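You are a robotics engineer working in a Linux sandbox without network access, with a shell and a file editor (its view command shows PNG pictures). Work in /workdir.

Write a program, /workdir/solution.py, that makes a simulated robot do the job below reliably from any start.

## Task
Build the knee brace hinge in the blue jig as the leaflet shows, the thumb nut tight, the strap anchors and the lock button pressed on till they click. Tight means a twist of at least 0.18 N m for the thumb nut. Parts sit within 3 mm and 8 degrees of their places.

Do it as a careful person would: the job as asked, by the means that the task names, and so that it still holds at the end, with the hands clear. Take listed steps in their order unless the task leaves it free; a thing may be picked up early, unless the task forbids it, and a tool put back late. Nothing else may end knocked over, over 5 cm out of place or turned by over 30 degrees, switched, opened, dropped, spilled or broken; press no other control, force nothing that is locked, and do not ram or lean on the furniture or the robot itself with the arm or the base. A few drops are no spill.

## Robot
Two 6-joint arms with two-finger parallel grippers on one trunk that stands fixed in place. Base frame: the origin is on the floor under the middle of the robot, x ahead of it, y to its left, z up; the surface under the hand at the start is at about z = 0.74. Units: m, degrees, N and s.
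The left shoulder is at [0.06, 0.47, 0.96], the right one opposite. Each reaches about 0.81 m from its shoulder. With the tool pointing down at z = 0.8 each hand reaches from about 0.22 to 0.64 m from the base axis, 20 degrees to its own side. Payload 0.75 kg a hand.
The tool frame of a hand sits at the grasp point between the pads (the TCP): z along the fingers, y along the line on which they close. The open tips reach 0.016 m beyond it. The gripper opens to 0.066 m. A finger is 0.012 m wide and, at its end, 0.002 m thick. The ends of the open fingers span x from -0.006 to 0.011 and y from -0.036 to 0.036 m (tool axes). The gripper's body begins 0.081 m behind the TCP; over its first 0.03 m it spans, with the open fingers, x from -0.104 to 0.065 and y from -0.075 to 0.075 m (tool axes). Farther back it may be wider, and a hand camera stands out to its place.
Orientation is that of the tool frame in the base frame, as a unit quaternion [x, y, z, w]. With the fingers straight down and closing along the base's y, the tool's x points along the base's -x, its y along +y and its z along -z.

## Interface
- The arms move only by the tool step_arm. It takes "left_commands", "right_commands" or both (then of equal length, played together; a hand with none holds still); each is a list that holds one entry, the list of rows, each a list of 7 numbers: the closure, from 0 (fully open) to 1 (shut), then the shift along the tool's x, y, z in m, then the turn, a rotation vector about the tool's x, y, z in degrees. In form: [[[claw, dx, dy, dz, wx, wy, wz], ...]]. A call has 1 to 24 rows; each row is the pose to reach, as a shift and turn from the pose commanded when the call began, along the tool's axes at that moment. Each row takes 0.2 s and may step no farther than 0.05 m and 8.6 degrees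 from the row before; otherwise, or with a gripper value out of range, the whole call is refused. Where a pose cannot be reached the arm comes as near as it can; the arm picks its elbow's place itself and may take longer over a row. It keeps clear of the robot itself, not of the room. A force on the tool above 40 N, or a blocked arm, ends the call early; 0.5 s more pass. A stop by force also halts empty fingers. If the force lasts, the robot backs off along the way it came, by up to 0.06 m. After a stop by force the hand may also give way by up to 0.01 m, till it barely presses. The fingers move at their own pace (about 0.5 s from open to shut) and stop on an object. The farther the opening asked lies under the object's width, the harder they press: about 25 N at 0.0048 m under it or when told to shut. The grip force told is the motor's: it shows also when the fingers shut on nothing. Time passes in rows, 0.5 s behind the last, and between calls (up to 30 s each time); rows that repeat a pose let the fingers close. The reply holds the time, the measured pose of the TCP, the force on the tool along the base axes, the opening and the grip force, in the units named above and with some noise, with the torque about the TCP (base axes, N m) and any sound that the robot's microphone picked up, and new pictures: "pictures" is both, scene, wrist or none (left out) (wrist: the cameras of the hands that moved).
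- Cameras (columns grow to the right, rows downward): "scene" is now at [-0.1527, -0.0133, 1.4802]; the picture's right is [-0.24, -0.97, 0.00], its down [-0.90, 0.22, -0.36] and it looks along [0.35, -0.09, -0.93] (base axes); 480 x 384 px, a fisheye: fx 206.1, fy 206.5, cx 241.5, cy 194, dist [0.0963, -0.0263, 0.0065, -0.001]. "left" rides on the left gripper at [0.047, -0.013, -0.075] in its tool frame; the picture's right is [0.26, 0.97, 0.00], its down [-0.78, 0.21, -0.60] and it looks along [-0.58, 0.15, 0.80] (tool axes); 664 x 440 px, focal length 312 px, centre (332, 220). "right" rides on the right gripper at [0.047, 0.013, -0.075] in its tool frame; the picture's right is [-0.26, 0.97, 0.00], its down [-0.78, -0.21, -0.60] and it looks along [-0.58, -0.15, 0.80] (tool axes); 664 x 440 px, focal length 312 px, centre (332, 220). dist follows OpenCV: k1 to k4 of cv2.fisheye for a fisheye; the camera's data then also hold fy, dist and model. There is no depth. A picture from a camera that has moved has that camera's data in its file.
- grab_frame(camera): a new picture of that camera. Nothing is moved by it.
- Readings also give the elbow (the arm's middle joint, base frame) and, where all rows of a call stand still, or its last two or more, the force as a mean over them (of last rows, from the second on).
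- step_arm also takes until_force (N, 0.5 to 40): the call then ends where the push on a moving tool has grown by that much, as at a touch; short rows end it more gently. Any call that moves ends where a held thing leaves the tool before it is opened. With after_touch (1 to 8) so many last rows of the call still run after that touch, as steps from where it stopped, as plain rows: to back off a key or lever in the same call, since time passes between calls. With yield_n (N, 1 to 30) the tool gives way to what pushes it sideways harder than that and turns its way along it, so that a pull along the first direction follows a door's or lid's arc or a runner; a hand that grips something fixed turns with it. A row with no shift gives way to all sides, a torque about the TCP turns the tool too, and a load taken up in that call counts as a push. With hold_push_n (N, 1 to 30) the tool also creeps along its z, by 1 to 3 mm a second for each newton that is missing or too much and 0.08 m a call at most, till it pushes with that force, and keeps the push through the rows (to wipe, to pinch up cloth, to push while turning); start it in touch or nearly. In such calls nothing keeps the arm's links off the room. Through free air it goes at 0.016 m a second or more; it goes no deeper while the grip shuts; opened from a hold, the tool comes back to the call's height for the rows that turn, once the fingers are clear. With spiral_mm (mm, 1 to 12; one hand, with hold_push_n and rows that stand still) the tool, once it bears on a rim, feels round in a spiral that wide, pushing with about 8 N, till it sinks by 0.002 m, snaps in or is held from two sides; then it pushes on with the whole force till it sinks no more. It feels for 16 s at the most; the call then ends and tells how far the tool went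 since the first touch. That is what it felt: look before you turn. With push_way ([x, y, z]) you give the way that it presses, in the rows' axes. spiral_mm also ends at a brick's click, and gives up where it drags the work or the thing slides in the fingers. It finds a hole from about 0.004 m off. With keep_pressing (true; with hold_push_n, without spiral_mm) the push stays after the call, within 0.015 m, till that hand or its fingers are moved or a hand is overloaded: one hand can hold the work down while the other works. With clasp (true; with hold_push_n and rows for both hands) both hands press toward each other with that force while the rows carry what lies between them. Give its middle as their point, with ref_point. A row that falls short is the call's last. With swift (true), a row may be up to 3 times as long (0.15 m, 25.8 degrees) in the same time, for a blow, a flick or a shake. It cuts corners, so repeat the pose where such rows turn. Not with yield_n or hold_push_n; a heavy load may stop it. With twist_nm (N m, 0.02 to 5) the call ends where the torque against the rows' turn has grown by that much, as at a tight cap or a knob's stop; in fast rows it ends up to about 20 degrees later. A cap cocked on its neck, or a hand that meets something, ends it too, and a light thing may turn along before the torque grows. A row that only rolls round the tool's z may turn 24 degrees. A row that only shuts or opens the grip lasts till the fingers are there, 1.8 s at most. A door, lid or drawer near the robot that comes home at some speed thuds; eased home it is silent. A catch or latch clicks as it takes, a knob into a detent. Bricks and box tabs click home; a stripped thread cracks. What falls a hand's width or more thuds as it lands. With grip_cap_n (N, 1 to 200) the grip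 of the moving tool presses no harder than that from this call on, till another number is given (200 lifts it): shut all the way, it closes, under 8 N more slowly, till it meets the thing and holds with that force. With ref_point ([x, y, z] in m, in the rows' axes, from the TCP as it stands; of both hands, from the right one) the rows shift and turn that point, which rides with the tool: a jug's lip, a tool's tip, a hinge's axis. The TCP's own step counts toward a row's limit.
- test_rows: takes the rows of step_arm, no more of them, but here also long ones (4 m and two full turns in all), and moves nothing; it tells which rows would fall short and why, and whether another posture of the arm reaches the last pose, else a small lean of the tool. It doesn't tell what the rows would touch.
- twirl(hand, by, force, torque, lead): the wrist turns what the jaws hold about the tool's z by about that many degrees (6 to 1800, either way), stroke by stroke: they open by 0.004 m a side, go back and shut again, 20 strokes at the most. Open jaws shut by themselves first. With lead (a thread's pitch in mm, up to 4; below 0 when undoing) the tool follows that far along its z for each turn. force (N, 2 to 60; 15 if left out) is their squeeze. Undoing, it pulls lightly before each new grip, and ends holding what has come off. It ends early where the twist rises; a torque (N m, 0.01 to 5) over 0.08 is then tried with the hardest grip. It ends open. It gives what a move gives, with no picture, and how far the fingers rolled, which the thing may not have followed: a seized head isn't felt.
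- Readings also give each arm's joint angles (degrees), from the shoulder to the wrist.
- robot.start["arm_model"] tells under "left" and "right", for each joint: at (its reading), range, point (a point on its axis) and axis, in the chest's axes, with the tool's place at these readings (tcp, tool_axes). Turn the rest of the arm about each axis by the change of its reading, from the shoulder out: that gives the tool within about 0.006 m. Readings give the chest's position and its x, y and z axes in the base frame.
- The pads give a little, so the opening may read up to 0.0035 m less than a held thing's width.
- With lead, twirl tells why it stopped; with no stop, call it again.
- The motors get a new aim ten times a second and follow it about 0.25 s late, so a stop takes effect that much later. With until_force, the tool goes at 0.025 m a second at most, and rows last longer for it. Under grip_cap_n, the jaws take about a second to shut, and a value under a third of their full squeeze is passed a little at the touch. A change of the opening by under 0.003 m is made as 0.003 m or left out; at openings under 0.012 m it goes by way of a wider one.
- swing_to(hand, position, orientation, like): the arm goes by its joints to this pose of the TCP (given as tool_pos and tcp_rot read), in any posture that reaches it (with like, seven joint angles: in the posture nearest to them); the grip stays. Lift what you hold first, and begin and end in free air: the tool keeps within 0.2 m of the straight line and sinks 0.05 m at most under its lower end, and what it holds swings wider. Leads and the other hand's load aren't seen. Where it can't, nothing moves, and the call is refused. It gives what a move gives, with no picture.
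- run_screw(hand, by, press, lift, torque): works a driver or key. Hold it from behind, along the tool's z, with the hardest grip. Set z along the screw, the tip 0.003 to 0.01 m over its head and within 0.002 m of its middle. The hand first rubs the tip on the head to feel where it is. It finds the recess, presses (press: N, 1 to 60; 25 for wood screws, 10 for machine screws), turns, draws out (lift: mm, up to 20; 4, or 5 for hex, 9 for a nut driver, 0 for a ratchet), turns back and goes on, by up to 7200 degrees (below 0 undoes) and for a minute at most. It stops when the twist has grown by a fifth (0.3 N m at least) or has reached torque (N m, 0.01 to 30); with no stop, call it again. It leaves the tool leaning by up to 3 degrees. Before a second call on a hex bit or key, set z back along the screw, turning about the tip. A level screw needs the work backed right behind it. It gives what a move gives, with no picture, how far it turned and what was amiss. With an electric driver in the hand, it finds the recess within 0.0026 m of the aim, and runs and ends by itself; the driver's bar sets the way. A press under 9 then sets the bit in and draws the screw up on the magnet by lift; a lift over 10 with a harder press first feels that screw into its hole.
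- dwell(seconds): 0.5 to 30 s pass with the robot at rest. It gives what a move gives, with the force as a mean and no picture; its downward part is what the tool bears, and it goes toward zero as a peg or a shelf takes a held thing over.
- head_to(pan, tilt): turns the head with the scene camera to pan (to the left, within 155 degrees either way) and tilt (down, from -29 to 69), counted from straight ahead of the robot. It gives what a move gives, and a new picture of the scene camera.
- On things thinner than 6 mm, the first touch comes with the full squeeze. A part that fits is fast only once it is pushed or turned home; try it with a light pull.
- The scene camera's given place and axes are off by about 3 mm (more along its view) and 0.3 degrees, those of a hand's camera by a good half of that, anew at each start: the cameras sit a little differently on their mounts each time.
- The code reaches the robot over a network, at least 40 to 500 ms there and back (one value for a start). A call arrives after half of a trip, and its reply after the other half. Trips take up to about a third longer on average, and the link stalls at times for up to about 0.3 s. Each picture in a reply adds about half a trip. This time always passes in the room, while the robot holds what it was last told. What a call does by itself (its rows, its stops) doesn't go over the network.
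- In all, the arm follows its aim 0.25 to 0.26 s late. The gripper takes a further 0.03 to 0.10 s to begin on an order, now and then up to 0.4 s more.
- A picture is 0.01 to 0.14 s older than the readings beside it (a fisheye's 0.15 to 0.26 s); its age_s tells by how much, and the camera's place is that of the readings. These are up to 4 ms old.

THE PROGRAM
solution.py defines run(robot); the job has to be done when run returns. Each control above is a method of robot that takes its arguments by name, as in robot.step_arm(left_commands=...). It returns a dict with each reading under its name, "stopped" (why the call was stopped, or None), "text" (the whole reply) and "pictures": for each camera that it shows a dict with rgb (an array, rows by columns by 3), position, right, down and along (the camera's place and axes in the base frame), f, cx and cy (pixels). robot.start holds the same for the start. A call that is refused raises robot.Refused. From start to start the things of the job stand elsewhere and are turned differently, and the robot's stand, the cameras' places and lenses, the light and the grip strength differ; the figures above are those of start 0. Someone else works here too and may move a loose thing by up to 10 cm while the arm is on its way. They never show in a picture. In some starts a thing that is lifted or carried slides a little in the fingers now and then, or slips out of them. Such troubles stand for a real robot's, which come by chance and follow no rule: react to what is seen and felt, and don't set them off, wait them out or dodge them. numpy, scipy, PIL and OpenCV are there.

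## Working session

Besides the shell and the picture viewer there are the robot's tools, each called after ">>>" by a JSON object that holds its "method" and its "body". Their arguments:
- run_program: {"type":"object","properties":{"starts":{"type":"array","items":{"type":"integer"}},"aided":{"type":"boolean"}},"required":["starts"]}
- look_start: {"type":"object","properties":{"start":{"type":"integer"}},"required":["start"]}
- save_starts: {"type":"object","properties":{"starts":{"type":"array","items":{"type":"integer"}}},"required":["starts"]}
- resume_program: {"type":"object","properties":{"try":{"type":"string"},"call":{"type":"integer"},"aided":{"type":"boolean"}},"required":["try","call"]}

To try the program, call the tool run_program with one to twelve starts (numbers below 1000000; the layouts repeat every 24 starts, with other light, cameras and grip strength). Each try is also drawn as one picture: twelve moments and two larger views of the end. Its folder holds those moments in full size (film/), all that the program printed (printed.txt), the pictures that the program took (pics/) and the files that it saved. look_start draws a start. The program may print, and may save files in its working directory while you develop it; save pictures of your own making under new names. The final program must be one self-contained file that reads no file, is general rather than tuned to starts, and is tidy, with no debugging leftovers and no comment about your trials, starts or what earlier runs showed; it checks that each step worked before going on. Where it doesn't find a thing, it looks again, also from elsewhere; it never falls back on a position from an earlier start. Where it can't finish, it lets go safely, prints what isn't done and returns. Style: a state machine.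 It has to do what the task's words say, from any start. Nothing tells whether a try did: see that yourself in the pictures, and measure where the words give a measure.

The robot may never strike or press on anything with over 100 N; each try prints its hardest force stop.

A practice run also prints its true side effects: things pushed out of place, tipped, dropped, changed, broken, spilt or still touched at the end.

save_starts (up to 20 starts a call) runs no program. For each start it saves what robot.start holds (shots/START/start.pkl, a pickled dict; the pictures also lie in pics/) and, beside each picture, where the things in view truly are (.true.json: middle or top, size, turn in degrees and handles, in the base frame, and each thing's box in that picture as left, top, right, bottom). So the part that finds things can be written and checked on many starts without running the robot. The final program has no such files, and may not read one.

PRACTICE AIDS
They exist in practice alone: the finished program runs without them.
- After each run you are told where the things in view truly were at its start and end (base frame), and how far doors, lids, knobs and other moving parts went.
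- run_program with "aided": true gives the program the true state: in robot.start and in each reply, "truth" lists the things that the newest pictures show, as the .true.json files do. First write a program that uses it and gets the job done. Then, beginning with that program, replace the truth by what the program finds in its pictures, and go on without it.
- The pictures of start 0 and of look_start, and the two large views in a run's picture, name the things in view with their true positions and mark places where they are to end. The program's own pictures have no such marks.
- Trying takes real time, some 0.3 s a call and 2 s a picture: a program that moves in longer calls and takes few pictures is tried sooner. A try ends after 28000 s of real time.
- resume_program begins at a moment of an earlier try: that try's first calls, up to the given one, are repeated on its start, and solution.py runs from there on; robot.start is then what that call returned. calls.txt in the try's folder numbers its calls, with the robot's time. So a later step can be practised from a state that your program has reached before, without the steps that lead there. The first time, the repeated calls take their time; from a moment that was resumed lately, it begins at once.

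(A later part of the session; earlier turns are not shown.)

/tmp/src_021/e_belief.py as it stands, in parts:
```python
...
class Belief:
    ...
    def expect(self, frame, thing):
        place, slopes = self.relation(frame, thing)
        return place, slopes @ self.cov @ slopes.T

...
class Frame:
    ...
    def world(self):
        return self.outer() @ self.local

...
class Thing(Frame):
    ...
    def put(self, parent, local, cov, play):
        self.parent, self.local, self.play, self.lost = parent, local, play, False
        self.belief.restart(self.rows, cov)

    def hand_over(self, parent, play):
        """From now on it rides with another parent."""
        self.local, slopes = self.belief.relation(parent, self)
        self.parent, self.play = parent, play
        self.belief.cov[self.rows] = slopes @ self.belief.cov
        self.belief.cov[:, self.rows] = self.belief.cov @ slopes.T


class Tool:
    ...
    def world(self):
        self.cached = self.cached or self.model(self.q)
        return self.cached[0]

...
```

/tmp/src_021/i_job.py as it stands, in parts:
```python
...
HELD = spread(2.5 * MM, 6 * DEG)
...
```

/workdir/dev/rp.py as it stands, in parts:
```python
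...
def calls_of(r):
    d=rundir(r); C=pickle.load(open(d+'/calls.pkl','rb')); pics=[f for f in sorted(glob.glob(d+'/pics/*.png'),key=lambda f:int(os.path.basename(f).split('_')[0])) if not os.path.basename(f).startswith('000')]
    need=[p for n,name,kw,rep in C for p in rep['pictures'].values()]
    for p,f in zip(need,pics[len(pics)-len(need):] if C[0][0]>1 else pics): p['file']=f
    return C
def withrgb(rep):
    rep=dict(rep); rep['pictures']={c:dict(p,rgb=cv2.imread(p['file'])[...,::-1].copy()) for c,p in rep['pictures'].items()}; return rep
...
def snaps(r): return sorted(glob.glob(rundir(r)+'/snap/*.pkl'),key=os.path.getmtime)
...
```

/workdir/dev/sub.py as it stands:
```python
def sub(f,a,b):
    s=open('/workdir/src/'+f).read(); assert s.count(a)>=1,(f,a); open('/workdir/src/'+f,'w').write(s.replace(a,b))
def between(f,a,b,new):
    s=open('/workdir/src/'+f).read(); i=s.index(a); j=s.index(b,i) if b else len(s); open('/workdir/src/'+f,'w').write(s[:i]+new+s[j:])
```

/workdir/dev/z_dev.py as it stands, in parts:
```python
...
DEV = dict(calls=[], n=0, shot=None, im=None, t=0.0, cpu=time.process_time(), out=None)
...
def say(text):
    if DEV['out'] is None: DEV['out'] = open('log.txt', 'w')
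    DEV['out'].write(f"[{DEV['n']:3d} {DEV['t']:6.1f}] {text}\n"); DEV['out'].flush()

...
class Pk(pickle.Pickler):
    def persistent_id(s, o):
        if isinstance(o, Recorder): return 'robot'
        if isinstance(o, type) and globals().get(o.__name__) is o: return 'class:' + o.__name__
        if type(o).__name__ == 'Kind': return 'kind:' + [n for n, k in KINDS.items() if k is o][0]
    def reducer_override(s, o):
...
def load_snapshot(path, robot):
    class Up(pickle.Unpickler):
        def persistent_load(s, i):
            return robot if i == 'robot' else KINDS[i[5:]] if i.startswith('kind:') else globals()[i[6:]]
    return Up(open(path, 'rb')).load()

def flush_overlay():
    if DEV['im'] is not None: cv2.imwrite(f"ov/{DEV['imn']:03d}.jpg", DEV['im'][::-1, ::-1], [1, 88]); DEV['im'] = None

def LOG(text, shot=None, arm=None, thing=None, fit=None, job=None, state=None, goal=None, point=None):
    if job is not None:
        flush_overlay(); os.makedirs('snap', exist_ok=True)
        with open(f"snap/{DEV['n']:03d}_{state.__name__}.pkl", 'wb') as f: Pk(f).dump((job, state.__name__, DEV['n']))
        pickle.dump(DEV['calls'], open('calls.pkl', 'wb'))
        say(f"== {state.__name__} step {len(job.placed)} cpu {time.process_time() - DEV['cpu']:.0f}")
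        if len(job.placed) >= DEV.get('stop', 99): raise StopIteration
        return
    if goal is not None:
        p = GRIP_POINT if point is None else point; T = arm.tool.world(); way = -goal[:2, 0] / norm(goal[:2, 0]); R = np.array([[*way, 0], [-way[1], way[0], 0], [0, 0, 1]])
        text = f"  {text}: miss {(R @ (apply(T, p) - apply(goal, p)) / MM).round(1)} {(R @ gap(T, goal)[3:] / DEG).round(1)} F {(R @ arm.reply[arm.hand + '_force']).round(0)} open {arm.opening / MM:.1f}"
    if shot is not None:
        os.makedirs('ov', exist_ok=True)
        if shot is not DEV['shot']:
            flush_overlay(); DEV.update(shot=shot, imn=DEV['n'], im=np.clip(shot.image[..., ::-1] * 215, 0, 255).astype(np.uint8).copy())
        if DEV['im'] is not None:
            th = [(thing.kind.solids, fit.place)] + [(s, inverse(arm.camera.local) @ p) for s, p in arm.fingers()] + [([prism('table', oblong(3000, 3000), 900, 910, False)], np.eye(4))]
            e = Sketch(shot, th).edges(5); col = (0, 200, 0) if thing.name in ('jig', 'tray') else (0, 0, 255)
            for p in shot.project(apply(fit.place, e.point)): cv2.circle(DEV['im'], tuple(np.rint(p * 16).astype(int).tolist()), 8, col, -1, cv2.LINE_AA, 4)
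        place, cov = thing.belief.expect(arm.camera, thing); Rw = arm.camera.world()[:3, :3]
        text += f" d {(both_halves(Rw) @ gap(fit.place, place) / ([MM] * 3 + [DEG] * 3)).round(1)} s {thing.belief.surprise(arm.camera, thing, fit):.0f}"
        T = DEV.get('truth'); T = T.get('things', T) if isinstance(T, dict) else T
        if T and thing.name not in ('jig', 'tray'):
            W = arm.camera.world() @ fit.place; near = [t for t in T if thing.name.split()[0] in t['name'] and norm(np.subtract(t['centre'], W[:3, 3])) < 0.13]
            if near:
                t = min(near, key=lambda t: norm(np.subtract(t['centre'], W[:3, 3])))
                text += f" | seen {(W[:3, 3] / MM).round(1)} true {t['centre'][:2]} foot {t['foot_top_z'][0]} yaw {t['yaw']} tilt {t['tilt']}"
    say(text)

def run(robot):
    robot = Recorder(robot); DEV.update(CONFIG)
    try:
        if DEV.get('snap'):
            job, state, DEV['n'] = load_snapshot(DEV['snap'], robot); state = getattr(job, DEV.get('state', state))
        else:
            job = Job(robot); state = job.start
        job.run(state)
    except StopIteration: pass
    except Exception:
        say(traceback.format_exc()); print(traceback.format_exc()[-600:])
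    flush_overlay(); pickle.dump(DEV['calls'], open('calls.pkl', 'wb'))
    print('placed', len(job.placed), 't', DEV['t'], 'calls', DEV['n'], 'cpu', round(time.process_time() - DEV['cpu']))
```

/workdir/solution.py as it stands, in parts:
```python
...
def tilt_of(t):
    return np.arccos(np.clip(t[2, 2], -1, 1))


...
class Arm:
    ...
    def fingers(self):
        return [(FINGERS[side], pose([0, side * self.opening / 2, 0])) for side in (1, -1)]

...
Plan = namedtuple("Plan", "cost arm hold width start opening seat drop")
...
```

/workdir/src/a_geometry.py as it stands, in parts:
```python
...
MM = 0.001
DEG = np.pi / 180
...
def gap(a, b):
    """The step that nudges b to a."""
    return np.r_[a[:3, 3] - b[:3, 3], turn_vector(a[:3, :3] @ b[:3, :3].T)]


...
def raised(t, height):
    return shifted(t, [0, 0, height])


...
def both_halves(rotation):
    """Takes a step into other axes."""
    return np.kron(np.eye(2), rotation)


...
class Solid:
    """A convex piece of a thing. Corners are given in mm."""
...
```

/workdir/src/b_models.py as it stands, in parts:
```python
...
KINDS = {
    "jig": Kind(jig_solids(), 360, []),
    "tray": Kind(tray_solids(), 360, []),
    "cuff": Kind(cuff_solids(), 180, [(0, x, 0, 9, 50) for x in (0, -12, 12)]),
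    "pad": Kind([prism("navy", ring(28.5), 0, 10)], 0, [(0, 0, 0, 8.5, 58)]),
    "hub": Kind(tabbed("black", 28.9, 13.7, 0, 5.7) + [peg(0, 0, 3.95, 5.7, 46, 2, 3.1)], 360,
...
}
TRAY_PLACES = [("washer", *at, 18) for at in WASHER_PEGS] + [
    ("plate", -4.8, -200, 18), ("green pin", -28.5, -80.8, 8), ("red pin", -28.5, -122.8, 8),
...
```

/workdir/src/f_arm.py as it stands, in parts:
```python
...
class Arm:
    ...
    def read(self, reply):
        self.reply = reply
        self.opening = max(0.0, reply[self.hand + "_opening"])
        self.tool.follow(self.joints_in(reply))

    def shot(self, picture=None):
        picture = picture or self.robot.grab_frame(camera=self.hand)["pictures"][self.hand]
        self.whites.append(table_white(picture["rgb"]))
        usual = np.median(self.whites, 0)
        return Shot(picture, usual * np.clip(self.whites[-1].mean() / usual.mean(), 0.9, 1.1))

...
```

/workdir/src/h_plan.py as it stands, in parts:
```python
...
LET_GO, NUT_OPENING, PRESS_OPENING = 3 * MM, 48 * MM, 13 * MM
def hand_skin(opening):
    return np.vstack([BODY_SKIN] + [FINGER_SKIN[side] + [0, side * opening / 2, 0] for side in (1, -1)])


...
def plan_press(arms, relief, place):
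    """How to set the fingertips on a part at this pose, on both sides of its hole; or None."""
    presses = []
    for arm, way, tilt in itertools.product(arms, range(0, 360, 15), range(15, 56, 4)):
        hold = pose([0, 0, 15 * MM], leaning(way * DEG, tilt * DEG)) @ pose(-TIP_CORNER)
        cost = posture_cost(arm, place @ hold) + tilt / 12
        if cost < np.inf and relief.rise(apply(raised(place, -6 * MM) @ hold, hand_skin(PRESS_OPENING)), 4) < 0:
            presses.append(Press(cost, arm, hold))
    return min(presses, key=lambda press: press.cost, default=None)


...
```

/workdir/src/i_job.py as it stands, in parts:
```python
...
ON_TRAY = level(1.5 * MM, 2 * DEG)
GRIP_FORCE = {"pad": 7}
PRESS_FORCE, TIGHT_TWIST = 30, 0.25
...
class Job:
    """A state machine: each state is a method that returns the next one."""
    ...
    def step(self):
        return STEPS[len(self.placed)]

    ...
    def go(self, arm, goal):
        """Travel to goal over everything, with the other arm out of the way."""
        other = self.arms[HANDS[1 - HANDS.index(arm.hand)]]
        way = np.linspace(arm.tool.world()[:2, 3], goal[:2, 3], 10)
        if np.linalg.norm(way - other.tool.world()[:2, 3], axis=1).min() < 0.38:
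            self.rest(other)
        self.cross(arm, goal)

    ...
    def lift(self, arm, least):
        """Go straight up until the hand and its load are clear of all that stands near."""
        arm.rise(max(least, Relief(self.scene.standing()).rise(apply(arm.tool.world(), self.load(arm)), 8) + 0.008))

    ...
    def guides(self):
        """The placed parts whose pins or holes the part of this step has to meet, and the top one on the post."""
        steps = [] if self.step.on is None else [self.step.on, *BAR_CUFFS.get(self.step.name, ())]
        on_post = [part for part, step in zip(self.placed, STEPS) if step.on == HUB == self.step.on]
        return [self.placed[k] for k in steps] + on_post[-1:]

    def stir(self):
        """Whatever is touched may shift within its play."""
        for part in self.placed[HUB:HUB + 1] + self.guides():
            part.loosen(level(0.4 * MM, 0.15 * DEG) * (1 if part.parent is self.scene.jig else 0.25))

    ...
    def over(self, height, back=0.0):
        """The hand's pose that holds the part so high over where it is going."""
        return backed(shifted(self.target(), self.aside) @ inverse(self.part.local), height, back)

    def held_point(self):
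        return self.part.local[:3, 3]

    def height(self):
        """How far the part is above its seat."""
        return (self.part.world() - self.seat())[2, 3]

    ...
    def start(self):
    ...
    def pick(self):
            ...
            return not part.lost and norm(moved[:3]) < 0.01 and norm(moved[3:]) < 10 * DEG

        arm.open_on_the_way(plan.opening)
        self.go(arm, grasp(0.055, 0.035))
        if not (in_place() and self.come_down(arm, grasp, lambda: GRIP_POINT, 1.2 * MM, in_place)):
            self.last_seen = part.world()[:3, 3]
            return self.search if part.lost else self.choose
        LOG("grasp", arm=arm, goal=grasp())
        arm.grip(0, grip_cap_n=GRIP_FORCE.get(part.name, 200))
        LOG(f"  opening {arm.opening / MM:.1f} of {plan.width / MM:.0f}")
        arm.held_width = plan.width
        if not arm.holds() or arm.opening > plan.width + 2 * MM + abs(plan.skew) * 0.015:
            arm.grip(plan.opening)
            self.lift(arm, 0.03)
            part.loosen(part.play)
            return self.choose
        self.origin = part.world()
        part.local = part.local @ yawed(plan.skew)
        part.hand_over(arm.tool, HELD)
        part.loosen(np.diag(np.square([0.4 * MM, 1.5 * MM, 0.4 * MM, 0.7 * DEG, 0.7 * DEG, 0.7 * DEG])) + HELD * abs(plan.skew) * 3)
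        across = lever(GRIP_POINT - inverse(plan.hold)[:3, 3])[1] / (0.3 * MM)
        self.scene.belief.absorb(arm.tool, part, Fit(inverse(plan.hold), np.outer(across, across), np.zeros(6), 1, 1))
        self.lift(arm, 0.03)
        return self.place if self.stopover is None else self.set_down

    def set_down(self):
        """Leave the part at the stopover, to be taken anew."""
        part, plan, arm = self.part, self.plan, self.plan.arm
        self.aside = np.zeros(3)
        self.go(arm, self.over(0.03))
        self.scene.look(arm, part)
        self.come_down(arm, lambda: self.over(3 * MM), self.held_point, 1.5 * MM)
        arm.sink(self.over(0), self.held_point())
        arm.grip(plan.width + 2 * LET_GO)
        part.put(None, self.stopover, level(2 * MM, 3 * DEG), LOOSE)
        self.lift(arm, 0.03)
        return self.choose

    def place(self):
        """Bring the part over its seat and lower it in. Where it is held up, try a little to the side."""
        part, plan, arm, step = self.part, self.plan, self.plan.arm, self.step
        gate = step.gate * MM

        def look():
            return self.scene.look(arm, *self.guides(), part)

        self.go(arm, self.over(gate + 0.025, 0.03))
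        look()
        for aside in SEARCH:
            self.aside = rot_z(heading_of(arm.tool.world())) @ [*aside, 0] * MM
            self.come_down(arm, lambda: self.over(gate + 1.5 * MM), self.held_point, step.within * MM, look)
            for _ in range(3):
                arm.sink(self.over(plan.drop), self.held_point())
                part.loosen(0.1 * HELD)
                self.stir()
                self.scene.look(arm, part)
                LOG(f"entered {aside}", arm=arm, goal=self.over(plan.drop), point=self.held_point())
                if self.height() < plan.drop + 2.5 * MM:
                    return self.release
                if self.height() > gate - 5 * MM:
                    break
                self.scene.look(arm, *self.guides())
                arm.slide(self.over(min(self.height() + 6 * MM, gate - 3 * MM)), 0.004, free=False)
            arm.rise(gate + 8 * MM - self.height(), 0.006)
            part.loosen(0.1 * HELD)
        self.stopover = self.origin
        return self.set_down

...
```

```bash
cd /workdir; grep -h "placed\|plan " runs/017_start*/log.txt | cut -c1-150; grep -h " pad " runs/01[67]_start*/log.txt | grep -v "?" | cut -c1-150
```

```text
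[ 11   21.6] plan cuff left cost 2.2 tilt 15 drop 0.0
[ 56   80.7] placed cuff [True] [-0.1  0.1  0.3 -0.1 -0.2  0.6]
[ 56   80.7] plan cuff left cost 4.3 tilt 39 drop 0.0
[ 80  116.7] placed cuff [True] [ 0.1  0.1  0.2 -0.1 -0.2  0.1]
[ 80  116.7] plan cuff right cost 4.8 tilt 43 drop 0.0
[104  157.7] placed cuff [True] [ 0.5  0.   0.2  0.1 -0.1  0.6]
[104  157.7] plan cuff right cost 1.5 tilt 15 drop 0.0
[142  209.8] placed cuff [True] [ 0.8 -0.   0.1  0.  -0.2  0.1]
[142  209.8] plan pad left cost 10.0 tilt 43 drop 8.4
[153  228.7] plan pad left cost 8.3 tilt 47 drop 0.0
[167  249.2] plan pad left cost 9.2 tilt 47 drop 2.4
[177  263.4] plan pad left cost 9.4 tilt 43 drop 7.3
[208  309.4] placed pad [False] [-0. -0.  0. -0. -0.  0.]
[208  309.4] plan hub left cost 4.2 tilt 39 drop 0.0
[244  361.3] placed hub [True] [-0.3  0.4 -0.2  0.2  0.  -0.4]
[244  361.3] plan washer left cost 6.0 tilt 39 drop 5.9
[274  405.1] placed washer [True] [ 1.6 -0.2  0.4 -0.  -0.1  0. ]
[274  405.1] plan thigh bar left cost 5.1 tilt 27 drop 0.0
[328  474.8] placed thigh bar [True] [ 0.2  0.4  0.  -0.   0.1  0.3]
[328  474.8] plan washer left cost 6.4 tilt 39 drop 5.9
[361  525.5] placed washer [True] [ 0.1 -0.3  0.1 -0.  -0.  -0. ]
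[361  525.5] plan calf bar right cost 7.0 tilt 39 drop 3.1
[437  626.1] placed calf bar [True] [-0.7  0.4  0.1  0.   0.  -0.2]
[437  626.1] plan washer left cost 6.9 tilt 39 drop 6.0
[ 11   23.2] plan cuff left cost 1.6 tilt 15 drop 0.0
[ 35   61.9] placed cuff [True] [ 0.  -0.8  0.2 -0.1 -0.2 -0.1]
[ 35   61.9] plan cuff left cost 4.1 tilt 39 drop 0.0
[ 58  100.9] placed cuff [True] [ 0.6 -0.4  0.3 -0.1 -0.1  0. ]
[ 58  100.9] plan cuff right cost 4.8 tilt 43 drop 0.0
[ 90  154.6] placed cuff [True] [ 0.7  0.3  0.2  0.2 -0.4  0.8]
[ 90  154.6] plan cuff right cost 1.6 tilt 15 drop 0.0
[111  188.8] placed cuff [True] [ 0.2 -0.5  0.1  0.  -0.3  0.1]
[111  188.8] plan pad left cost 9.6 tilt 43 drop 8.4
[143  241.9] placed pad [True] [ 0.5  0.2  0.1 -0.   0.4 -0.2]
[143  241.9] plan hub left cost 3.9 tilt 39 drop 0.0
[196  321.9] placed hub [True] [ 0.3  0.   0.   0.1 -0.  -0.6]
[196  321.9] plan washer left cost 6.0 tilt 39 drop 6.0
[225  368.8] placed washer [True] [ 1.3 -1.   0.4  0.3  0.3  0.1]
[225  368.8] plan thigh bar left cost 4.7 tilt 23 drop 0.0
[257  418.1] placed thigh bar [True] [ 0.9 -0.4  0.2  0.1  0.1 -0.1]
[257  418.1] plan washer left cost 6.5 tilt 39 drop 6.4
[313  499.1] placed washer [True] [-0.2  1.1 -0.2 -0.  -0.   0. ]
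[313  499.1] plan calf bar right cost 7.5 tilt 39 drop 3.0
[445  686.3] placed calf bar [True] [ 0.8  0.5  0.1  0.1  0.  -0.2]
[445  686.3] plan washer left cost 6.8 tilt 39 drop 5.9
[533  813.0] placed washer [True] [-0.   0.   0.1 -0.  -0.1  0. ]
[533  813.0] plan plate right cost 4.1 tilt 47 drop 0.0
[582  889.7] placed plate [True] [ 0.4 -0.2  0.2 -0.  -0.1 -0.2]
[582  889.7] plan green pin left cost 3.3 tilt 31 drop 1.7
[662 1008.5] placed green pin [True] [-0.1 -0.7  0.1  0.1  0.   0. ]
[662 1008.5] plan red pin left cost 5.3 tilt 35 drop 5.0
[725 1098.0] placed red pin [True] [-0.9 -0.4 -0.2 -0.  -0.   0. ]
[ 11   21.6]   + pad [0.658 0.335] 8 d [-1.2  0.2  1.1  0.1  0.4 -4.1] s 0
[142  209.8] plan pad left cost 10.0 tilt 43 drop 8.4
[144  215.2]   left pad 0.92 n59 d [-1.   1.1 -0.4 -0.  -0.  -0.1] s 4
[146  219.1]   left pad 0.62 n82 d [0.5 0.  0.1 0.3 0.2 1.1] s 2
[153  228.7] plan pad left cost 8.3 tilt 47 drop 0.0
[155  231.7]   left pad 0.92 n58 d [-0.5 -0.  -0.3 -0.1 -0.  -0.5] s 0
[161  240.9]   left pad 0.96 n77 d [-0.  -0.2 -0.5 -0.2 -0.1 -0.3] s 2
[167  249.2] plan pad left cost 9.2 tilt 47 drop 2.4
[169  251.2]   left pad 0.95 n55 d [ 0.2 -2.5 -0.4 -0.1 -0.   1.9] s 1
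[173  257.7]   left pad 0.95 n74 d [ 0.4 -0.2 -0.4 -0.2 -0.1 -0.6] s 2
[177  263.4] plan pad left cost 9.4 tilt 43 drop 7.3
[179  266.4]   left pad 0.93 n57 d [ 3.4 -2.6 -0.2 -0.  -0.1  1.4] s 1
[181  270.5]   left pad 0.92 n78 d [ 0.1 -0.1 -0.  -0.1 -0.2 -0.2] s 1
[188  287.4]   left pad 0.98 n98 d [10.3 -1.4 -3.2 -0.6 -2.4 -1.4] s 118
[191  291.1]   left pad 0.97 n96 d [ 0.4 -0.  -0.2 -0.1 -0.1  0.5] s 0
[198  298.8]   left pad 0.98 n96 d [ 0.2 -0.  -0.1 -0.  -0.  -0.1] s 0
[202  302.5]   left pad 0.97 n89 d [ 0.2  0.1 -0.2  0.8  2.   0.2] s 1
[208  309.4]   left pad 0.17 n8 d [-0.   0.  -0.3 -0.1  0.2  0. ] s 0
[208  309.4] placed pad [False] [-0. -0.  0. -0. -0.  0.]
[ 11   23.2]   + pad [0.646 0.345] 6 d [-0.7  0.1  0.6  0.2  0.4 -3.2] s 0
[111  188.8] plan pad left cost 9.6 tilt 43 drop 8.4
[114  196.0]   left pad 0.95 n58 d [-0.5 -0.  -0.6  0.  -0.   0.7] s 1
[117  201.7]   left pad 0.73 n96 d [ 0.7  0.7 -0.2 -0.5  0.3  1.3] s 4
[125  218.7]   left pad 0.79 n76 d [ 7.9 -1.1 -2.3 -1.  -1.9 -1.2] s 72
[128  223.4]   left pad 0.97 n99 d [ 0.3 -0.  -0.2 -0.  -0.  -0.6] s 0
[134  230.9]   left pad 0.98 n102 d [ 0.1  0.  -0.1  0.1 -0.1 -0.2] s 0
[138  235.2]   left pad 0.94 n78 d [-0.3  0.1  0.1  1.8  8.3  0.3] s 19
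[143  241.9]   left pad 0.97 n66 d [ 0.5  0.2  0.  -0.   0.8 -0.4] s 3
[143  241.9] placed pad [True] [ 0.5  0.2  0.1 -0.   0.4 -0.2]
```

```bash
cd /workdir; python3 - <<'E'
import sys; sys.path.insert(0,'dev')
from sub import *
sub('h_plan.py','raised(place, -6 * MM) @ hold, hand_skin(PRESS_OPENING)), 4)','raised(place, -2 * MM) @ hold, hand_skin(PRESS_OPENING)), 4)')
E
python3 dev/t_plan.py 15 0 11; python3 - <<'E'
import cv2,numpy as np
a=[cv2.imread(f'/workdir/runs/017_start{s}/ov/{n}.jpg') for s,n in ((0,181),(0,188),(0,208),(3,143))]
cv2.imwrite('/tmp/a.png',np.vstack([np.hstack(a[:2]),np.hstack(a[2:])]))
E
```

```text
0 4 [0.586 0.016] -1 | relay:r c14 t47 sk20 | butto:l c4 t31 -62>-1 d0 | press l t27 h-31 0.1s | ancho:l c2 t15 11>-1 d0 | press l t15 h-31 0.1s | ? | ancho:l c2 t23 0>-1 d0 | press l t19 h-31 0.1s | ? | ancho:r c3 t31 0>-1 d0 | press r t27 h44 0.1s | ? | ancho:r c1 t15 0>-1 d0 | press r t15 h29 0.1s
11 4 [0.59  0.061] -1 | ? | relay:r c3 t19 sk0 | butto:l c2 t23 -46>-1 d0 | press l t19 h-31 0.1s | ancho:l c1 t15 10>-1 d0 | press l t15 h-16 0.1s | ? | ancho:l c1 t15 0>-1 d0 | press l t15 h-31 0.1s | ? | ancho:r c6 t55 0>-1 d0 | press r t35 h44 0.1s | ? | ancho:r c2 t23 0>-1 d0 | press r t19 h29 0.1s
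```

View /tmp/a.png

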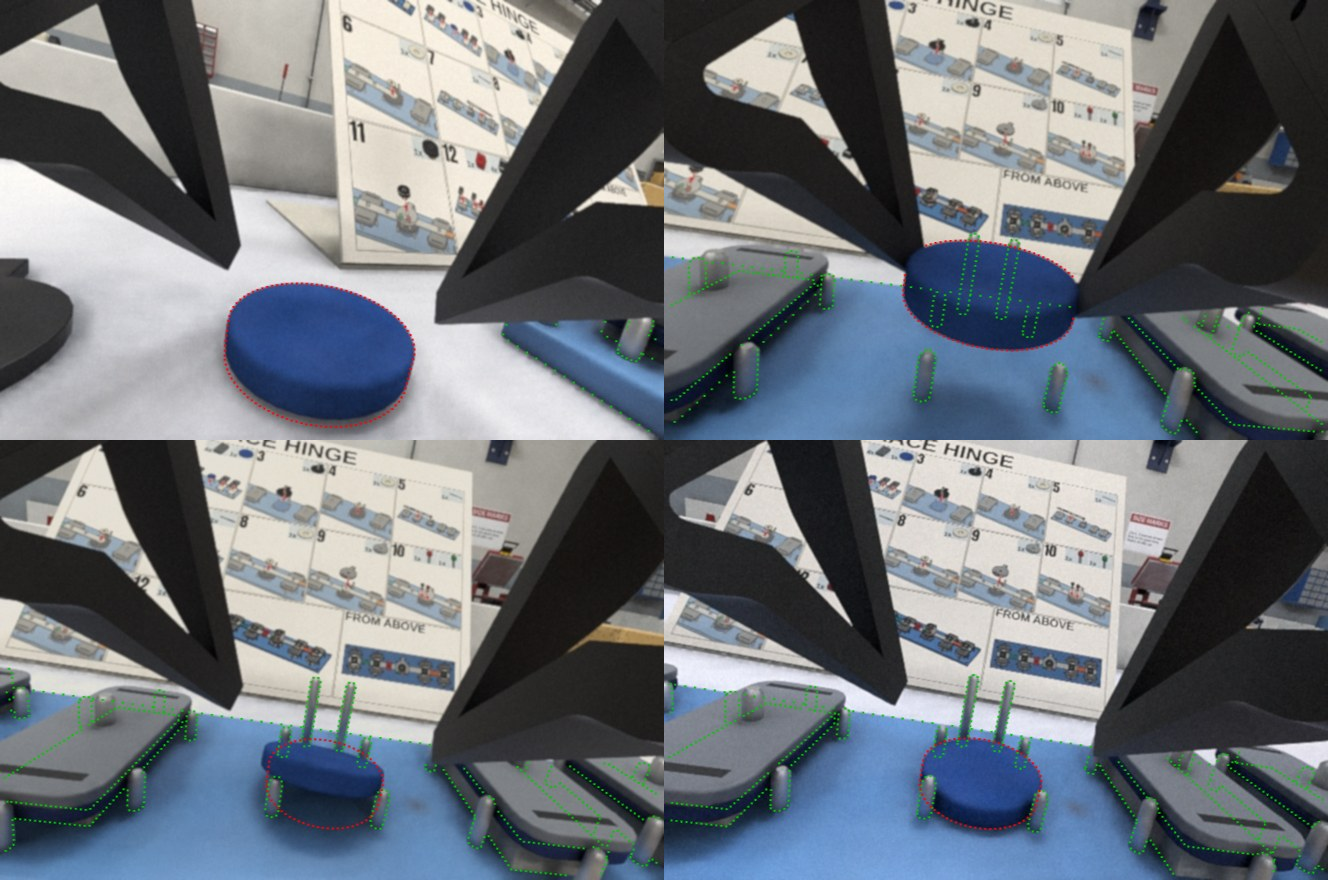

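```bash
cd /workdir; awk -F'[][ ]+' '$2>=177 && $2<=208' runs/017_start0/log.txt | grep -v " jig \| tray " | cut -c1-170; awk -F'[][ ]+' '$2>=111 && $2<=143' runs/017_start3/log.txt | grep -v " jig \| tray " | cut -c1-170; cat dev/rp.py; python3 - <<'E'
import cv2,numpy as np,glob
print(sorted(glob.glob('/workdir/runs/017_start0/pics/*.png'))[10:40])
a=[cv2.resize(cv2.imread(f'/workdir/runs/017_start{s}/ov/{n}.jpg')[190:400,200:460],None,fx=2.5,fy=2.5,interpolation=cv2.INTER_CUBIC) for s,n in ((0,191),(0,202),(3,128),(3,138))]
cv2.imwrite('/tmp/a.png',np.vstack([np.hstack(a[:2]),np.hstack(a[2:])]))
E
```

```text
[177  263.4] == choose step 4 cpu 10
[177  263.4] plan pad left cost 9.4 tilt 43 drop 7.3
[177  263.4] == pick step 4 cpu 10
[179  266.4]   left pad 0.93 n57 d [ 3.4 -2.6 -0.2 -0.  -0.1  1.4] s 1
[181  270.5]   left pad 0.92 n78 d [ 0.1 -0.1 -0.  -0.1 -0.2 -0.2] s 1
[182  272.4]   grasp: miss [-0.6  1.4  0.2] [ 0.1 -0.1 -0. ] F [-2. -1.  2.] open 66.1
[183  273.8]     ! step_arm stopped in row 2 (left hand): the held thing left the tool; the commanded pose is now the measured one ['stopped in row 2 (left hand): the hel
[183  273.8]   opening 51.2 of 58
[184  275.4] == place step 4 cpu 11
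[188  287.4]   left pad 0.98 n98 d [10.3 -1.4 -3.2 -0.6 -2.4 -1.4] s 118
[191  291.1]   left pad 0.97 n96 d [ 0.4 -0.  -0.2 -0.1 -0.1  0.5] s 0
[191  291.1]   hover: miss [ 0.1 -0.3 -0. ] [0.3 0.1 0.2] F [-5.  3.  0.] open 51.2
[193  293.7]   ready: miss [ 1.  -0.7  4.9] [ 0.2 -0.1 -0.1] F [-0.  0.  1.] open 51.2
[198  298.8]   left pad 0.98 n96 d [ 0.2 -0.  -0.1 -0.  -0.  -0.1] s 0
[198  298.8]   hover: miss [-0.   0.4  1.7] [-0.2  0.1  0.4] F [-3.  3. -0.] open 51.2
[200  301.2]   ready: miss [0.4 0.7 1.7] [-0.1  0.4  0.6] F [-4.  2.  1.] open 51.2
[201  302.5]   sink 7.7: miss [0.  1.1 0.5] [-0.   0.4  0.6] F [-4.  2.  3.] open 51.5
[202  302.5]   left pad 0.97 n89 d [ 0.2  0.1 -0.2  0.8  2.   0.2] s 1
[202  302.5]   entered: miss [0.2 1.1 0.2] [0.2 2.5 0.7] F [-4.  2.  3.] open 51.5
[203  303.9]   sink 3.2: miss [0.5 1.1 1.9] [0.3 2.5 0.7] F [-3.  4.  2.] open 51.5
[204  304.7]   sink 1.9: miss [0.7 0.3 2.2] [0.1 2.3 0.6] F [-2.  1.  1.] open 51.2
[204  304.7]   seat: miss [0.7 0.3 2.2] [0.1 2.3 0.6] F [-2.  1.  1.] open 51.2
[204  304.7] == release step 4 cpu 12
[208  309.4]   left pad 0.17 n8 d [-0.   0.  -0.3 -0.1  0.2  0. ] s 0
[208  309.4] placed pad [False] [-0. -0.  0. -0. -0.  0.]
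[208  309.4] == choose step 5 cpu 12
[208  309.4] plan hub left cost 4.2 tilt 39 drop 0.0
[208  309.4] == pick step 5 cpu 12
[111  188.8]   right cuff 0.99 n191 d [ 0.2 -0.5  0.2  0.  -0.3  0.1] s 2
[111  188.8] placed cuff [True] [ 0.2 -0.5  0.1  0.  -0.3  0.1]
[111  188.8] == choose step 4 cpu 9
[111  188.8] plan pad left cost 9.6 tilt 43 drop 8.4
[111  188.8] == pick step 4 cpu 9
[114  196.0]   left pad 0.95 n58 d [-0.5 -0.  -0.6  0.  -0.   0.7] s 1
[117  201.7]   left pad 0.73 n96 d [ 0.7  0.7 -0.2 -0.5  0.3  1.3] s 4
[120  206.6]   grasp: miss [ 0.5 -0.2 -0.1] [-0.1  0.1 -0.2] F [-2.  5.  2.] open 66.0
[121  208.2]     ! step_arm stopped in row 2 (left hand): the held thing left the tool; the commanded pose is now the measured one ['stopped in row 2 (left hand): the hel
[121  208.2]   opening 51.7 of 58
[122  209.9] == place step 4 cpu 9
[125  218.7]   left pad 0.79 n76 d [ 7.9 -1.1 -2.3 -1.  -1.9 -1.2] s 72
[128  223.4]   left pad 0.97 n99 d [ 0.3 -0.  -0.2 -0.  -0.  -0.6] s 0
[128  223.4]   hover: miss [-0.2  0.5  1.6] [ 0.7  0.5 -0.6] F [-3.  2. -0.] open 52.4
[130  226.4]   ready: miss [-0.6  1.   1.1] [ 0.9  1.  -0.5] F [-5.  3.  2.] open 52.4
[134  230.9]   left pad 0.98 n102 d [ 0.1  0.  -0.1  0.1 -0.1 -0.2] s 0
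[134  230.9]   hover: miss [-0.5  0.2 -0.2] [-0.   0.1  0.1] F [ 6. -3. -1.] open 52.4
[136  233.9]   ready: miss [-0.9  0.5  0.8] [0.2 0.6 0.3] F [-4.  3.  1.] open 52.4
[137  235.2]   sink 6.8: miss [-1.   0.2 -0.1] [0.2 0.6 0.1] F [-4.  2.  1.] open 52.4
[138  235.2]   left pad 0.94 n78 d [-0.3  0.1  0.1  1.8  8.3  0.3] s 19
[138  235.2]   entered: miss [-1.   0.2 -0.3] [-0.2  8.9  0.2] F [-4.  2.  1.] open 52.4
[139  236.7]   sink 1.6: miss [-0.6  0.1  0.8] [-0.2  8.8  0.2] F [-2.  1.  1.] open 52.4
[139  236.7]   seat: miss [-0.6  0.1  0.8] [-0.2  8.8  0.2] F [-2.  1.  1.] open 52.4
[139  236.7] == release step 4 cpu 10
[143  241.9]   left pad 0.97 n66 d [ 0.5  0.2  0.  -0.   0.8 -0.4] s 3
[143  241.9] placed pad [True] [ 0.5  0.2  0.1 -0.   0.4 -0.2]
[143  241.9] == choose step 5 cpu 10
[143  241.9] plan hub left cost 3.9 tilt 39 drop 0.0
[143  241.9] == pick step 5 cpu 10
"""offline replay helpers"""
exec(open('/workdir/dev/lib.py').read())
exec(open('/workdir/dev/z_dev.py').read().replace("def run(robot)","def dev_run(robot)"))
def rundir(r): return glob.glob(f'/workdir/runs/{r}*')[0]
def calls_of(r):
    d=rundir(r); C=pickle.load(open(d+'/calls.pkl','rb')); pics=[f for f in sorted(glob.glob(d+'/pics/*.png'),key=lambda f:int(os.path.basename(f).split('_')[0])) if not os.path.basename(f).startswith('000')]
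    need=[p for n,name,kw,rep in C for p in rep['pictures'].values()]
    for p,f in zip(need,pics[len(pics)-len(need):] if C[0][0]>1 else pics): p['file']=f
    return C
def withrgb(rep):
    rep=dict(rep); rep['pictures']={c:dict(p,rgb=cv2.imread(p['file'])[...,::-1].copy()) for c,p in rep['pictures'].items()}; return rep
class Replay:
    class Refused(Exception): pass
    def __init__(s,r,after=0):
        s.C=[c for c in calls_of(r) if c[0]>after]; s.start=None
    def __getattr__(s,name):
        def call(**kw):
            while s.C:
                n,nm,k,rep=s.C.pop(0)
                if nm==name and k.keys()==kw.keys() and k.get('camera')==kw.get('camera'): DEV['n']=n-1; return withrgb(rep)
            raise StopIteration
        return call
def snaps(r): return sorted(glob.glob(rundir(r)+'/snap/*.pkl'),key=os.path.getmtime)
def replay(r,snap,stop=99,out='/tmp/rp'):
    """snap: file name prefix such as 003_survey"""
    os.makedirs(out,exist_ok=True); f=[f for f in snaps(r) if os.path.basename(f).startswith(snap)][0]; os.chdir(out)
    rob=Recorder(Replay(r,int(os.path.basename(f).split('_')[0]))); job,state,DEV['n']=load_snapshot(f,rob); DEV.update(stop=stop,out=None,calls=[])
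    try: job.run(getattr(job,state))
    except StopIteration: pass
    flush_overlay(); return job
if __name__=='__main__':
    os.system('rm -rf /tmp/rp'); replay(sys.argv[1],sys.argv[2],int(sys.argv[3]) if len(sys.argv)>3 else 99); print(open('/tmp/rp/log.txt').read())
['/workdir/runs/017_start0/pics/025_left.png', '/workdir/runs/017_start0/pics/036_left.png', '/workdir/runs/017_start0/pics/043_left.png', '/workdir/runs/017_start0/pics/055_left.png', '/workdir/runs/017_start0/pics/062_left.png', '/workdir/runs/017_start0/pics/068_left.png', '/workdir/runs/017_start0/pics/071_left.png', '/workdir/runs/017_start0/pics/076_left.png', '/workdir/runs/017_start0/pics/082_left.png', '/workdir/runs/017_start0/pics/087_left.png', '/workdir/runs/017_start0/pics/092_left.png', '/workdir/runs/017_start0/pics/097_left.png', '/workdir/runs/017_start0/pics/100_right.png', '/workdir/runs/017_start0/pics/103_right.png', '/workdir/runs/017_start0/pics/111_right.png', '/workdir/runs/017_start0/pics/115_right.png', '/workdir/runs/017_start0/pics/120_right.png', '/workdir/runs/017_start0/pics/126_right.png', '/workdir/runs/017_start0/pics/130_right.png', '/workdir/runs/017_start0/pics/132_right.png', '/workdir/runs/017_start0/pics/139_right.png', '/workdir/runs/017_start0/pics/143_right.png', '/workdir/runs/017_start0/pics/153_right.png', '/workdir/runs/017_start0/pics/162_right.png', '/workdir/runs/017_start0/pics/169_right.png', '/workdir/runs/017_start0/pics/172_left.png', '/workdir/runs/017_start0/pics/174_left.png', '/workdir/runs/017_start0/pics/184_left.png', '/workdir/runs/017_start0/pics/191_left.png', '/workdir/runs/017_start0/pics/199_left.png']
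```

View /tmp/a.png

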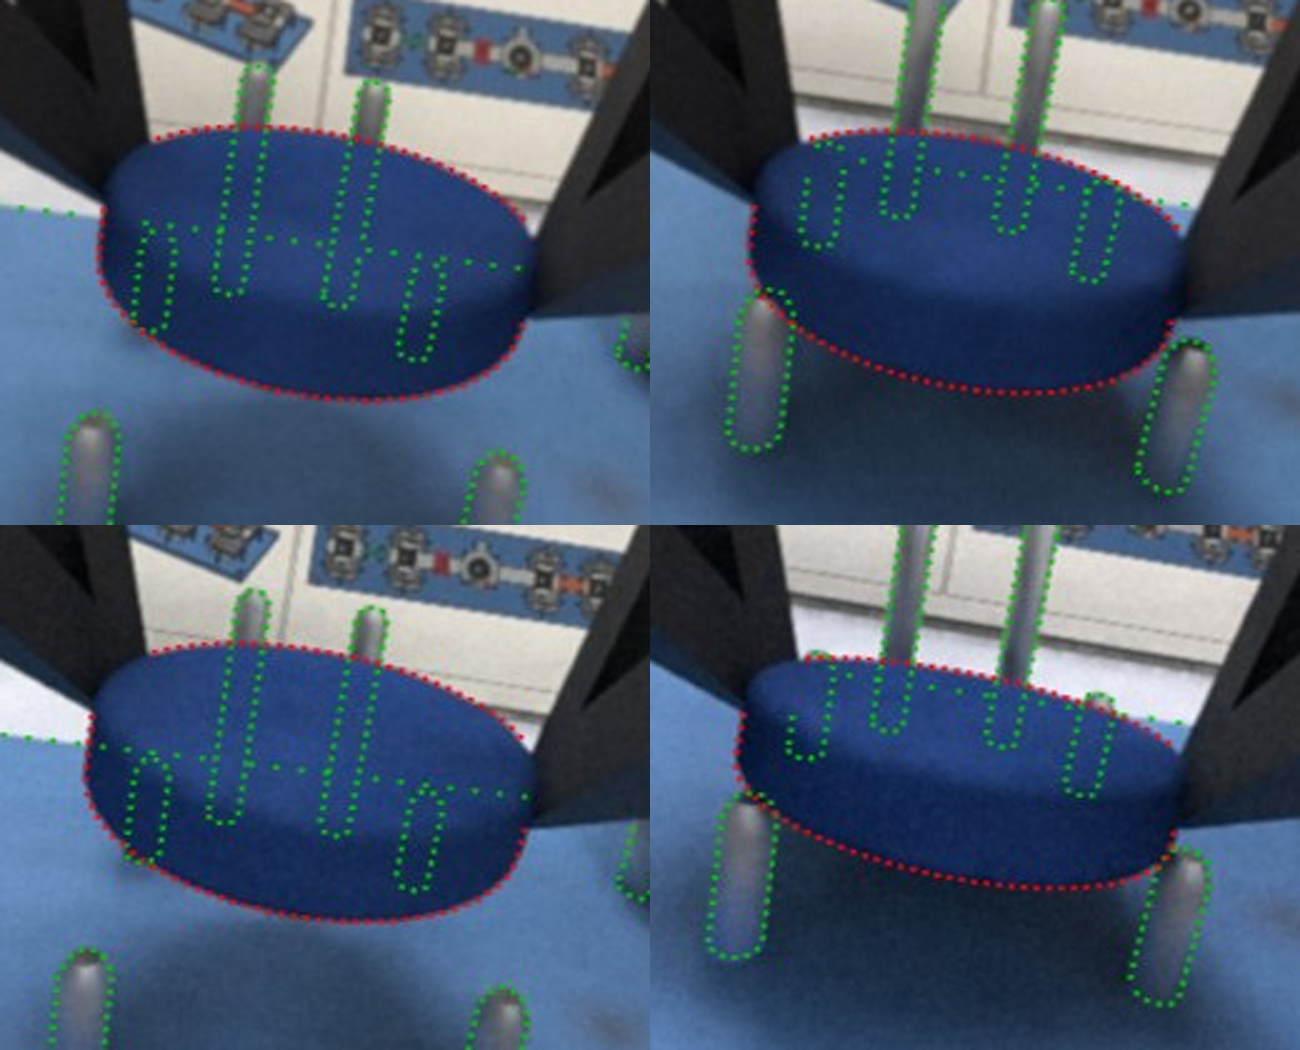

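```bash
cd /workdir; cat > /tmp/t1.py <<'E'
exec(open('/workdir/dev/rp.py').read().split("if __name__")[0])
for r,snap,n in (('017_start0','184_place',188),('017_start3','122_place',125)):
    f=[f for f in snaps(r) if os.path.basename(f).startswith(snap)][0]
    job,state,_=load_snapshot(f,None); arm=job.plan.arm; part=job.part; sc=job.scene
    for k,name,kw,rep in calls_of(r):
        if int(snap[:3])<k<n and 'left_tool_pos' in rep: arm.read(rep)
        if k==n: shot=arm.shot(withrgb(rep)['pictures']['left'])
    place,cov=sc.belief.expect(arm.camera,part); Rw=arm.camera.world()[:3,:3]
    print(r,arm.opening)
    for sx,w,sz in ((1,57,1),(1,52,1),(1,51,1),(1,50,1),(1.04,51,1),(1,51,1.05),(1.04,51,1.05)):
        S=[Solid(s.corners/MM*[sx,w/57,sz],s.colour) for s in part.kind.solids]
        fit=sc.fit(arm,shot,S,place,2*cov+HELD,part)
        print(sx,w,sz,round(fit.support,2),(both_halves(Rw)@gap(fit.place,place)/([MM]*3+[DEG]*3)).round(1))
E
python3 /tmp/t1.py
```

```text
Traceback (most recent call last):
  File "/tmp/t1.py", line 4, in <module>
    job,state,_=load_snapshot(f,None); arm=job.plan.arm; part=job.part; sc=job.scene
                ~~~~~~~~~~~~~^^^^^^^^
  File "<string>", line 40, in load_snapshot
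TypeError: Plan.__new__() missing 1 required positional argument: 'drop'
```

```bash
cd /workdir; sed -i '1a Plan = namedtuple("Plan", "cost arm hold width start opening seat drop")' /tmp/t1.py; python3 /tmp/t1.py
```

```text
017_start0 0.0512
1 57 1 0.98 [10.3 -1.4 -3.2 -0.6 -2.4 -0.9]
1 52 1 0.97 [ 3.4 -0.5 -0.   0.5  0.5  1.2]
1 51 1 0.96 [ 2.  -0.3  0.6  0.6  1.1  2.4]
1 50 1 0.92 [ 0.7 -0.1  1.2  0.9  1.6  1.9]
1.04 51 1 0.95 [ 2.2 -0.2  0.7  0.6  2.   5. ]
1 51 1.05 0.93 [ 2.3 -0.3  0.2  0.7  1.5  2.3]
1.04 51 1.05 0.92 [ 2.7 -0.5  0.2  1.3  2.2  0.1]
017_start3 0.0524
1 57 1 0.78 [ 7.9 -1.1 -2.4 -1.  -1.9 -1.3]
1 52 1 0.76 [ 0.9 -0.2  0.5  0.   1.1  0.1]
1 51 1 0.71 [-0.3  0.1  1.   0.4  1.6  1.5]
1 50 1 0.7 [-1.5  0.3  1.5  1.   2.1  0.4]
1.04 51 1 0.71 [-0.1 -0.1  1.1  0.4  2.5  2.3]
1 51 1.05 0.68 [-0.4  0.1  0.8  0.1  2.2  3.4]
1.04 51 1.05 0.69 [ 0.  -0.1  0.8  0.5  2.9  2.3]
```

```bash
cd /workdir; python3 - <<'E'
import sys; sys.path.insert(0,'dev')
from sub import *
sub('b_models.py','TRAY_PLACES = [','''

def squeezed(kind, opening):
    """A soft part as it looks between the fingers."""
    share = (opening - 0.5 * MM) / np.ptp(kind.solids[0].corners[:, 1])
    return kind._replace(solids=[Solid(solid.corners / MM * [1, share, 1], solid.colour) for solid in kind.solids])


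TRAY_PLACES = [''')
sub('e_belief.py','''        self.parent, self.local, self.play, self.lost = parent, local, play, False
''','''        self.parent, self.local, self.play, self.lost = parent, local, play, False
        self.kind = KINDS[self.name]
''')
sub('i_job.py','GRIP_FORCE = {"pad": 7}','SOFT_GRIP = {"pad": 7}')
sub('i_job.py','GRIP_FORCE.get','SOFT_GRIP.get')
sub('i_job.py','''        arm.held_width = plan.width
''','''        arm.held_width = plan.width - 6 * MM * (part.name in SOFT_GRIP)
''')
sub('i_job.py','''        part.hand_over(arm.tool, HELD)
''','''        part.hand_over(arm.tool, HELD)
''')
sub('i_job.py','''        self.lift(arm, 0.03)
        return self.place if self.stopover is None else self.set_down

    def set_down''','''        self.lift(arm, 0.03)
        return self.place if self.stopover is None else self.set_down

    def set_down''')
sub('i_job.py','''    def held_point(self):''','''    def look_at_held(self, *others):
        part, arm = self.part, self.plan.arm
        if part.name in SOFT_GRIP:
            part.kind = squeezed(KINDS[part.name], arm.opening)
        return self.scene.look(arm, *others, part)

    def held_point(self):''')
sub('i_job.py','''        self.go(arm, self.over(0.03))
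        self.scene.look(arm, part)''','''        self.go(arm, self.over(0.03))
        self.look_at_held()''')
sub('i_job.py','return self.scene.look(arm, *self.guides(), part)','return self.look_at_held(*self.guides())')
sub('i_job.py','''                self.stir()
                self.scene.look(arm, part)''','''                self.stir()
                self.look_at_held()''')
sub('i_job.py','''                if self.height() < plan.drop + 2.5 * MM:
                    return self.release
                if self.height() > gate - 5 * MM:
                    break''','''                caught = step.on is None and tilt_of(part.world()) > 4 * DEG
                if self.height() < plan.drop + 2.5 * MM and not caught:
                    return self.release
                if self.height() > gate - 5 * MM or caught:
                    break''')
s=open('dev/z_dev.py').read()
s=s.replace("""        if type(o).__name__ == 'Kind': return 'kind:' + [n for n, k in KINDS.items() if k is o][0]""","""        if type(o).__name__ == 'Kind': return next(('kind:' + n for n, k in KINDS.items() if k is o), None)""")
s=s.replace("if DEV.get('snap'):","if DEV.get('snap') and robot.start['t'] > 5:")
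s=s.replace("if len(job.placed) >= DEV.get('stop', 99): raise StopIteration","if len(job.placed) >= DEV.get('stop', 99) or DEV['t'] > DEV.get('tmax', 2300): raise StopIteration")
s=s.replace("say(f\"== {state.__name__} step {len(job.placed)} cpu {time.process_time() - DEV['cpu']:.0f}\")","say(f\"== {state.__name__} step {len(job.placed)} cpu {time.process_time() - DEV['cpu']:.0f} at {time.strftime('%H:%M:%S')}\")")
s=s.replace("""        flush_overlay(); os.makedirs('snap', exist_ok=True)
        with open(f"snap/{DEV['n']:03d}_{state.__name__}.pkl", 'wb') as f: Pk(f).dump((job, state.__name__, DEV['n']))
        pickle.dump(DEV['calls'], open('calls.pkl', 'wb'))
""","""        flush_overlay(); os.makedirs('snap', exist_ok=True)
        with open(f"snap/{DEV['n']:03d}_{state.__name__}.pkl", 'wb') as f: Pk(f).dump((job, state.__name__, DEV['n']))
        if state.__name__ == 'next_step': pickle.dump(DEV['calls'], open('calls.pkl', 'wb'))
""")
open('dev/z_dev.py','w').write(s)
E
cat > /tmp/x.py <<'E'
Plan.__new__.__defaults__ = (0.0,)
Job.stroke = Job.origin = Job.stopover = Job.last_seen = Job.struck = None
Job.aside = np.zeros(3); Job.strokes = Job.stops = Job.upsets = 0; Arm.held_width = 0.0
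E
python3 dev/build.py snap=/workdir/runs/017_start3/snap/725_choose.pkl extra=/tmp/x.py stop=1; python3 -m pyflakes solution.py 2>/dev/null | head
```

```text
2035 lines
```

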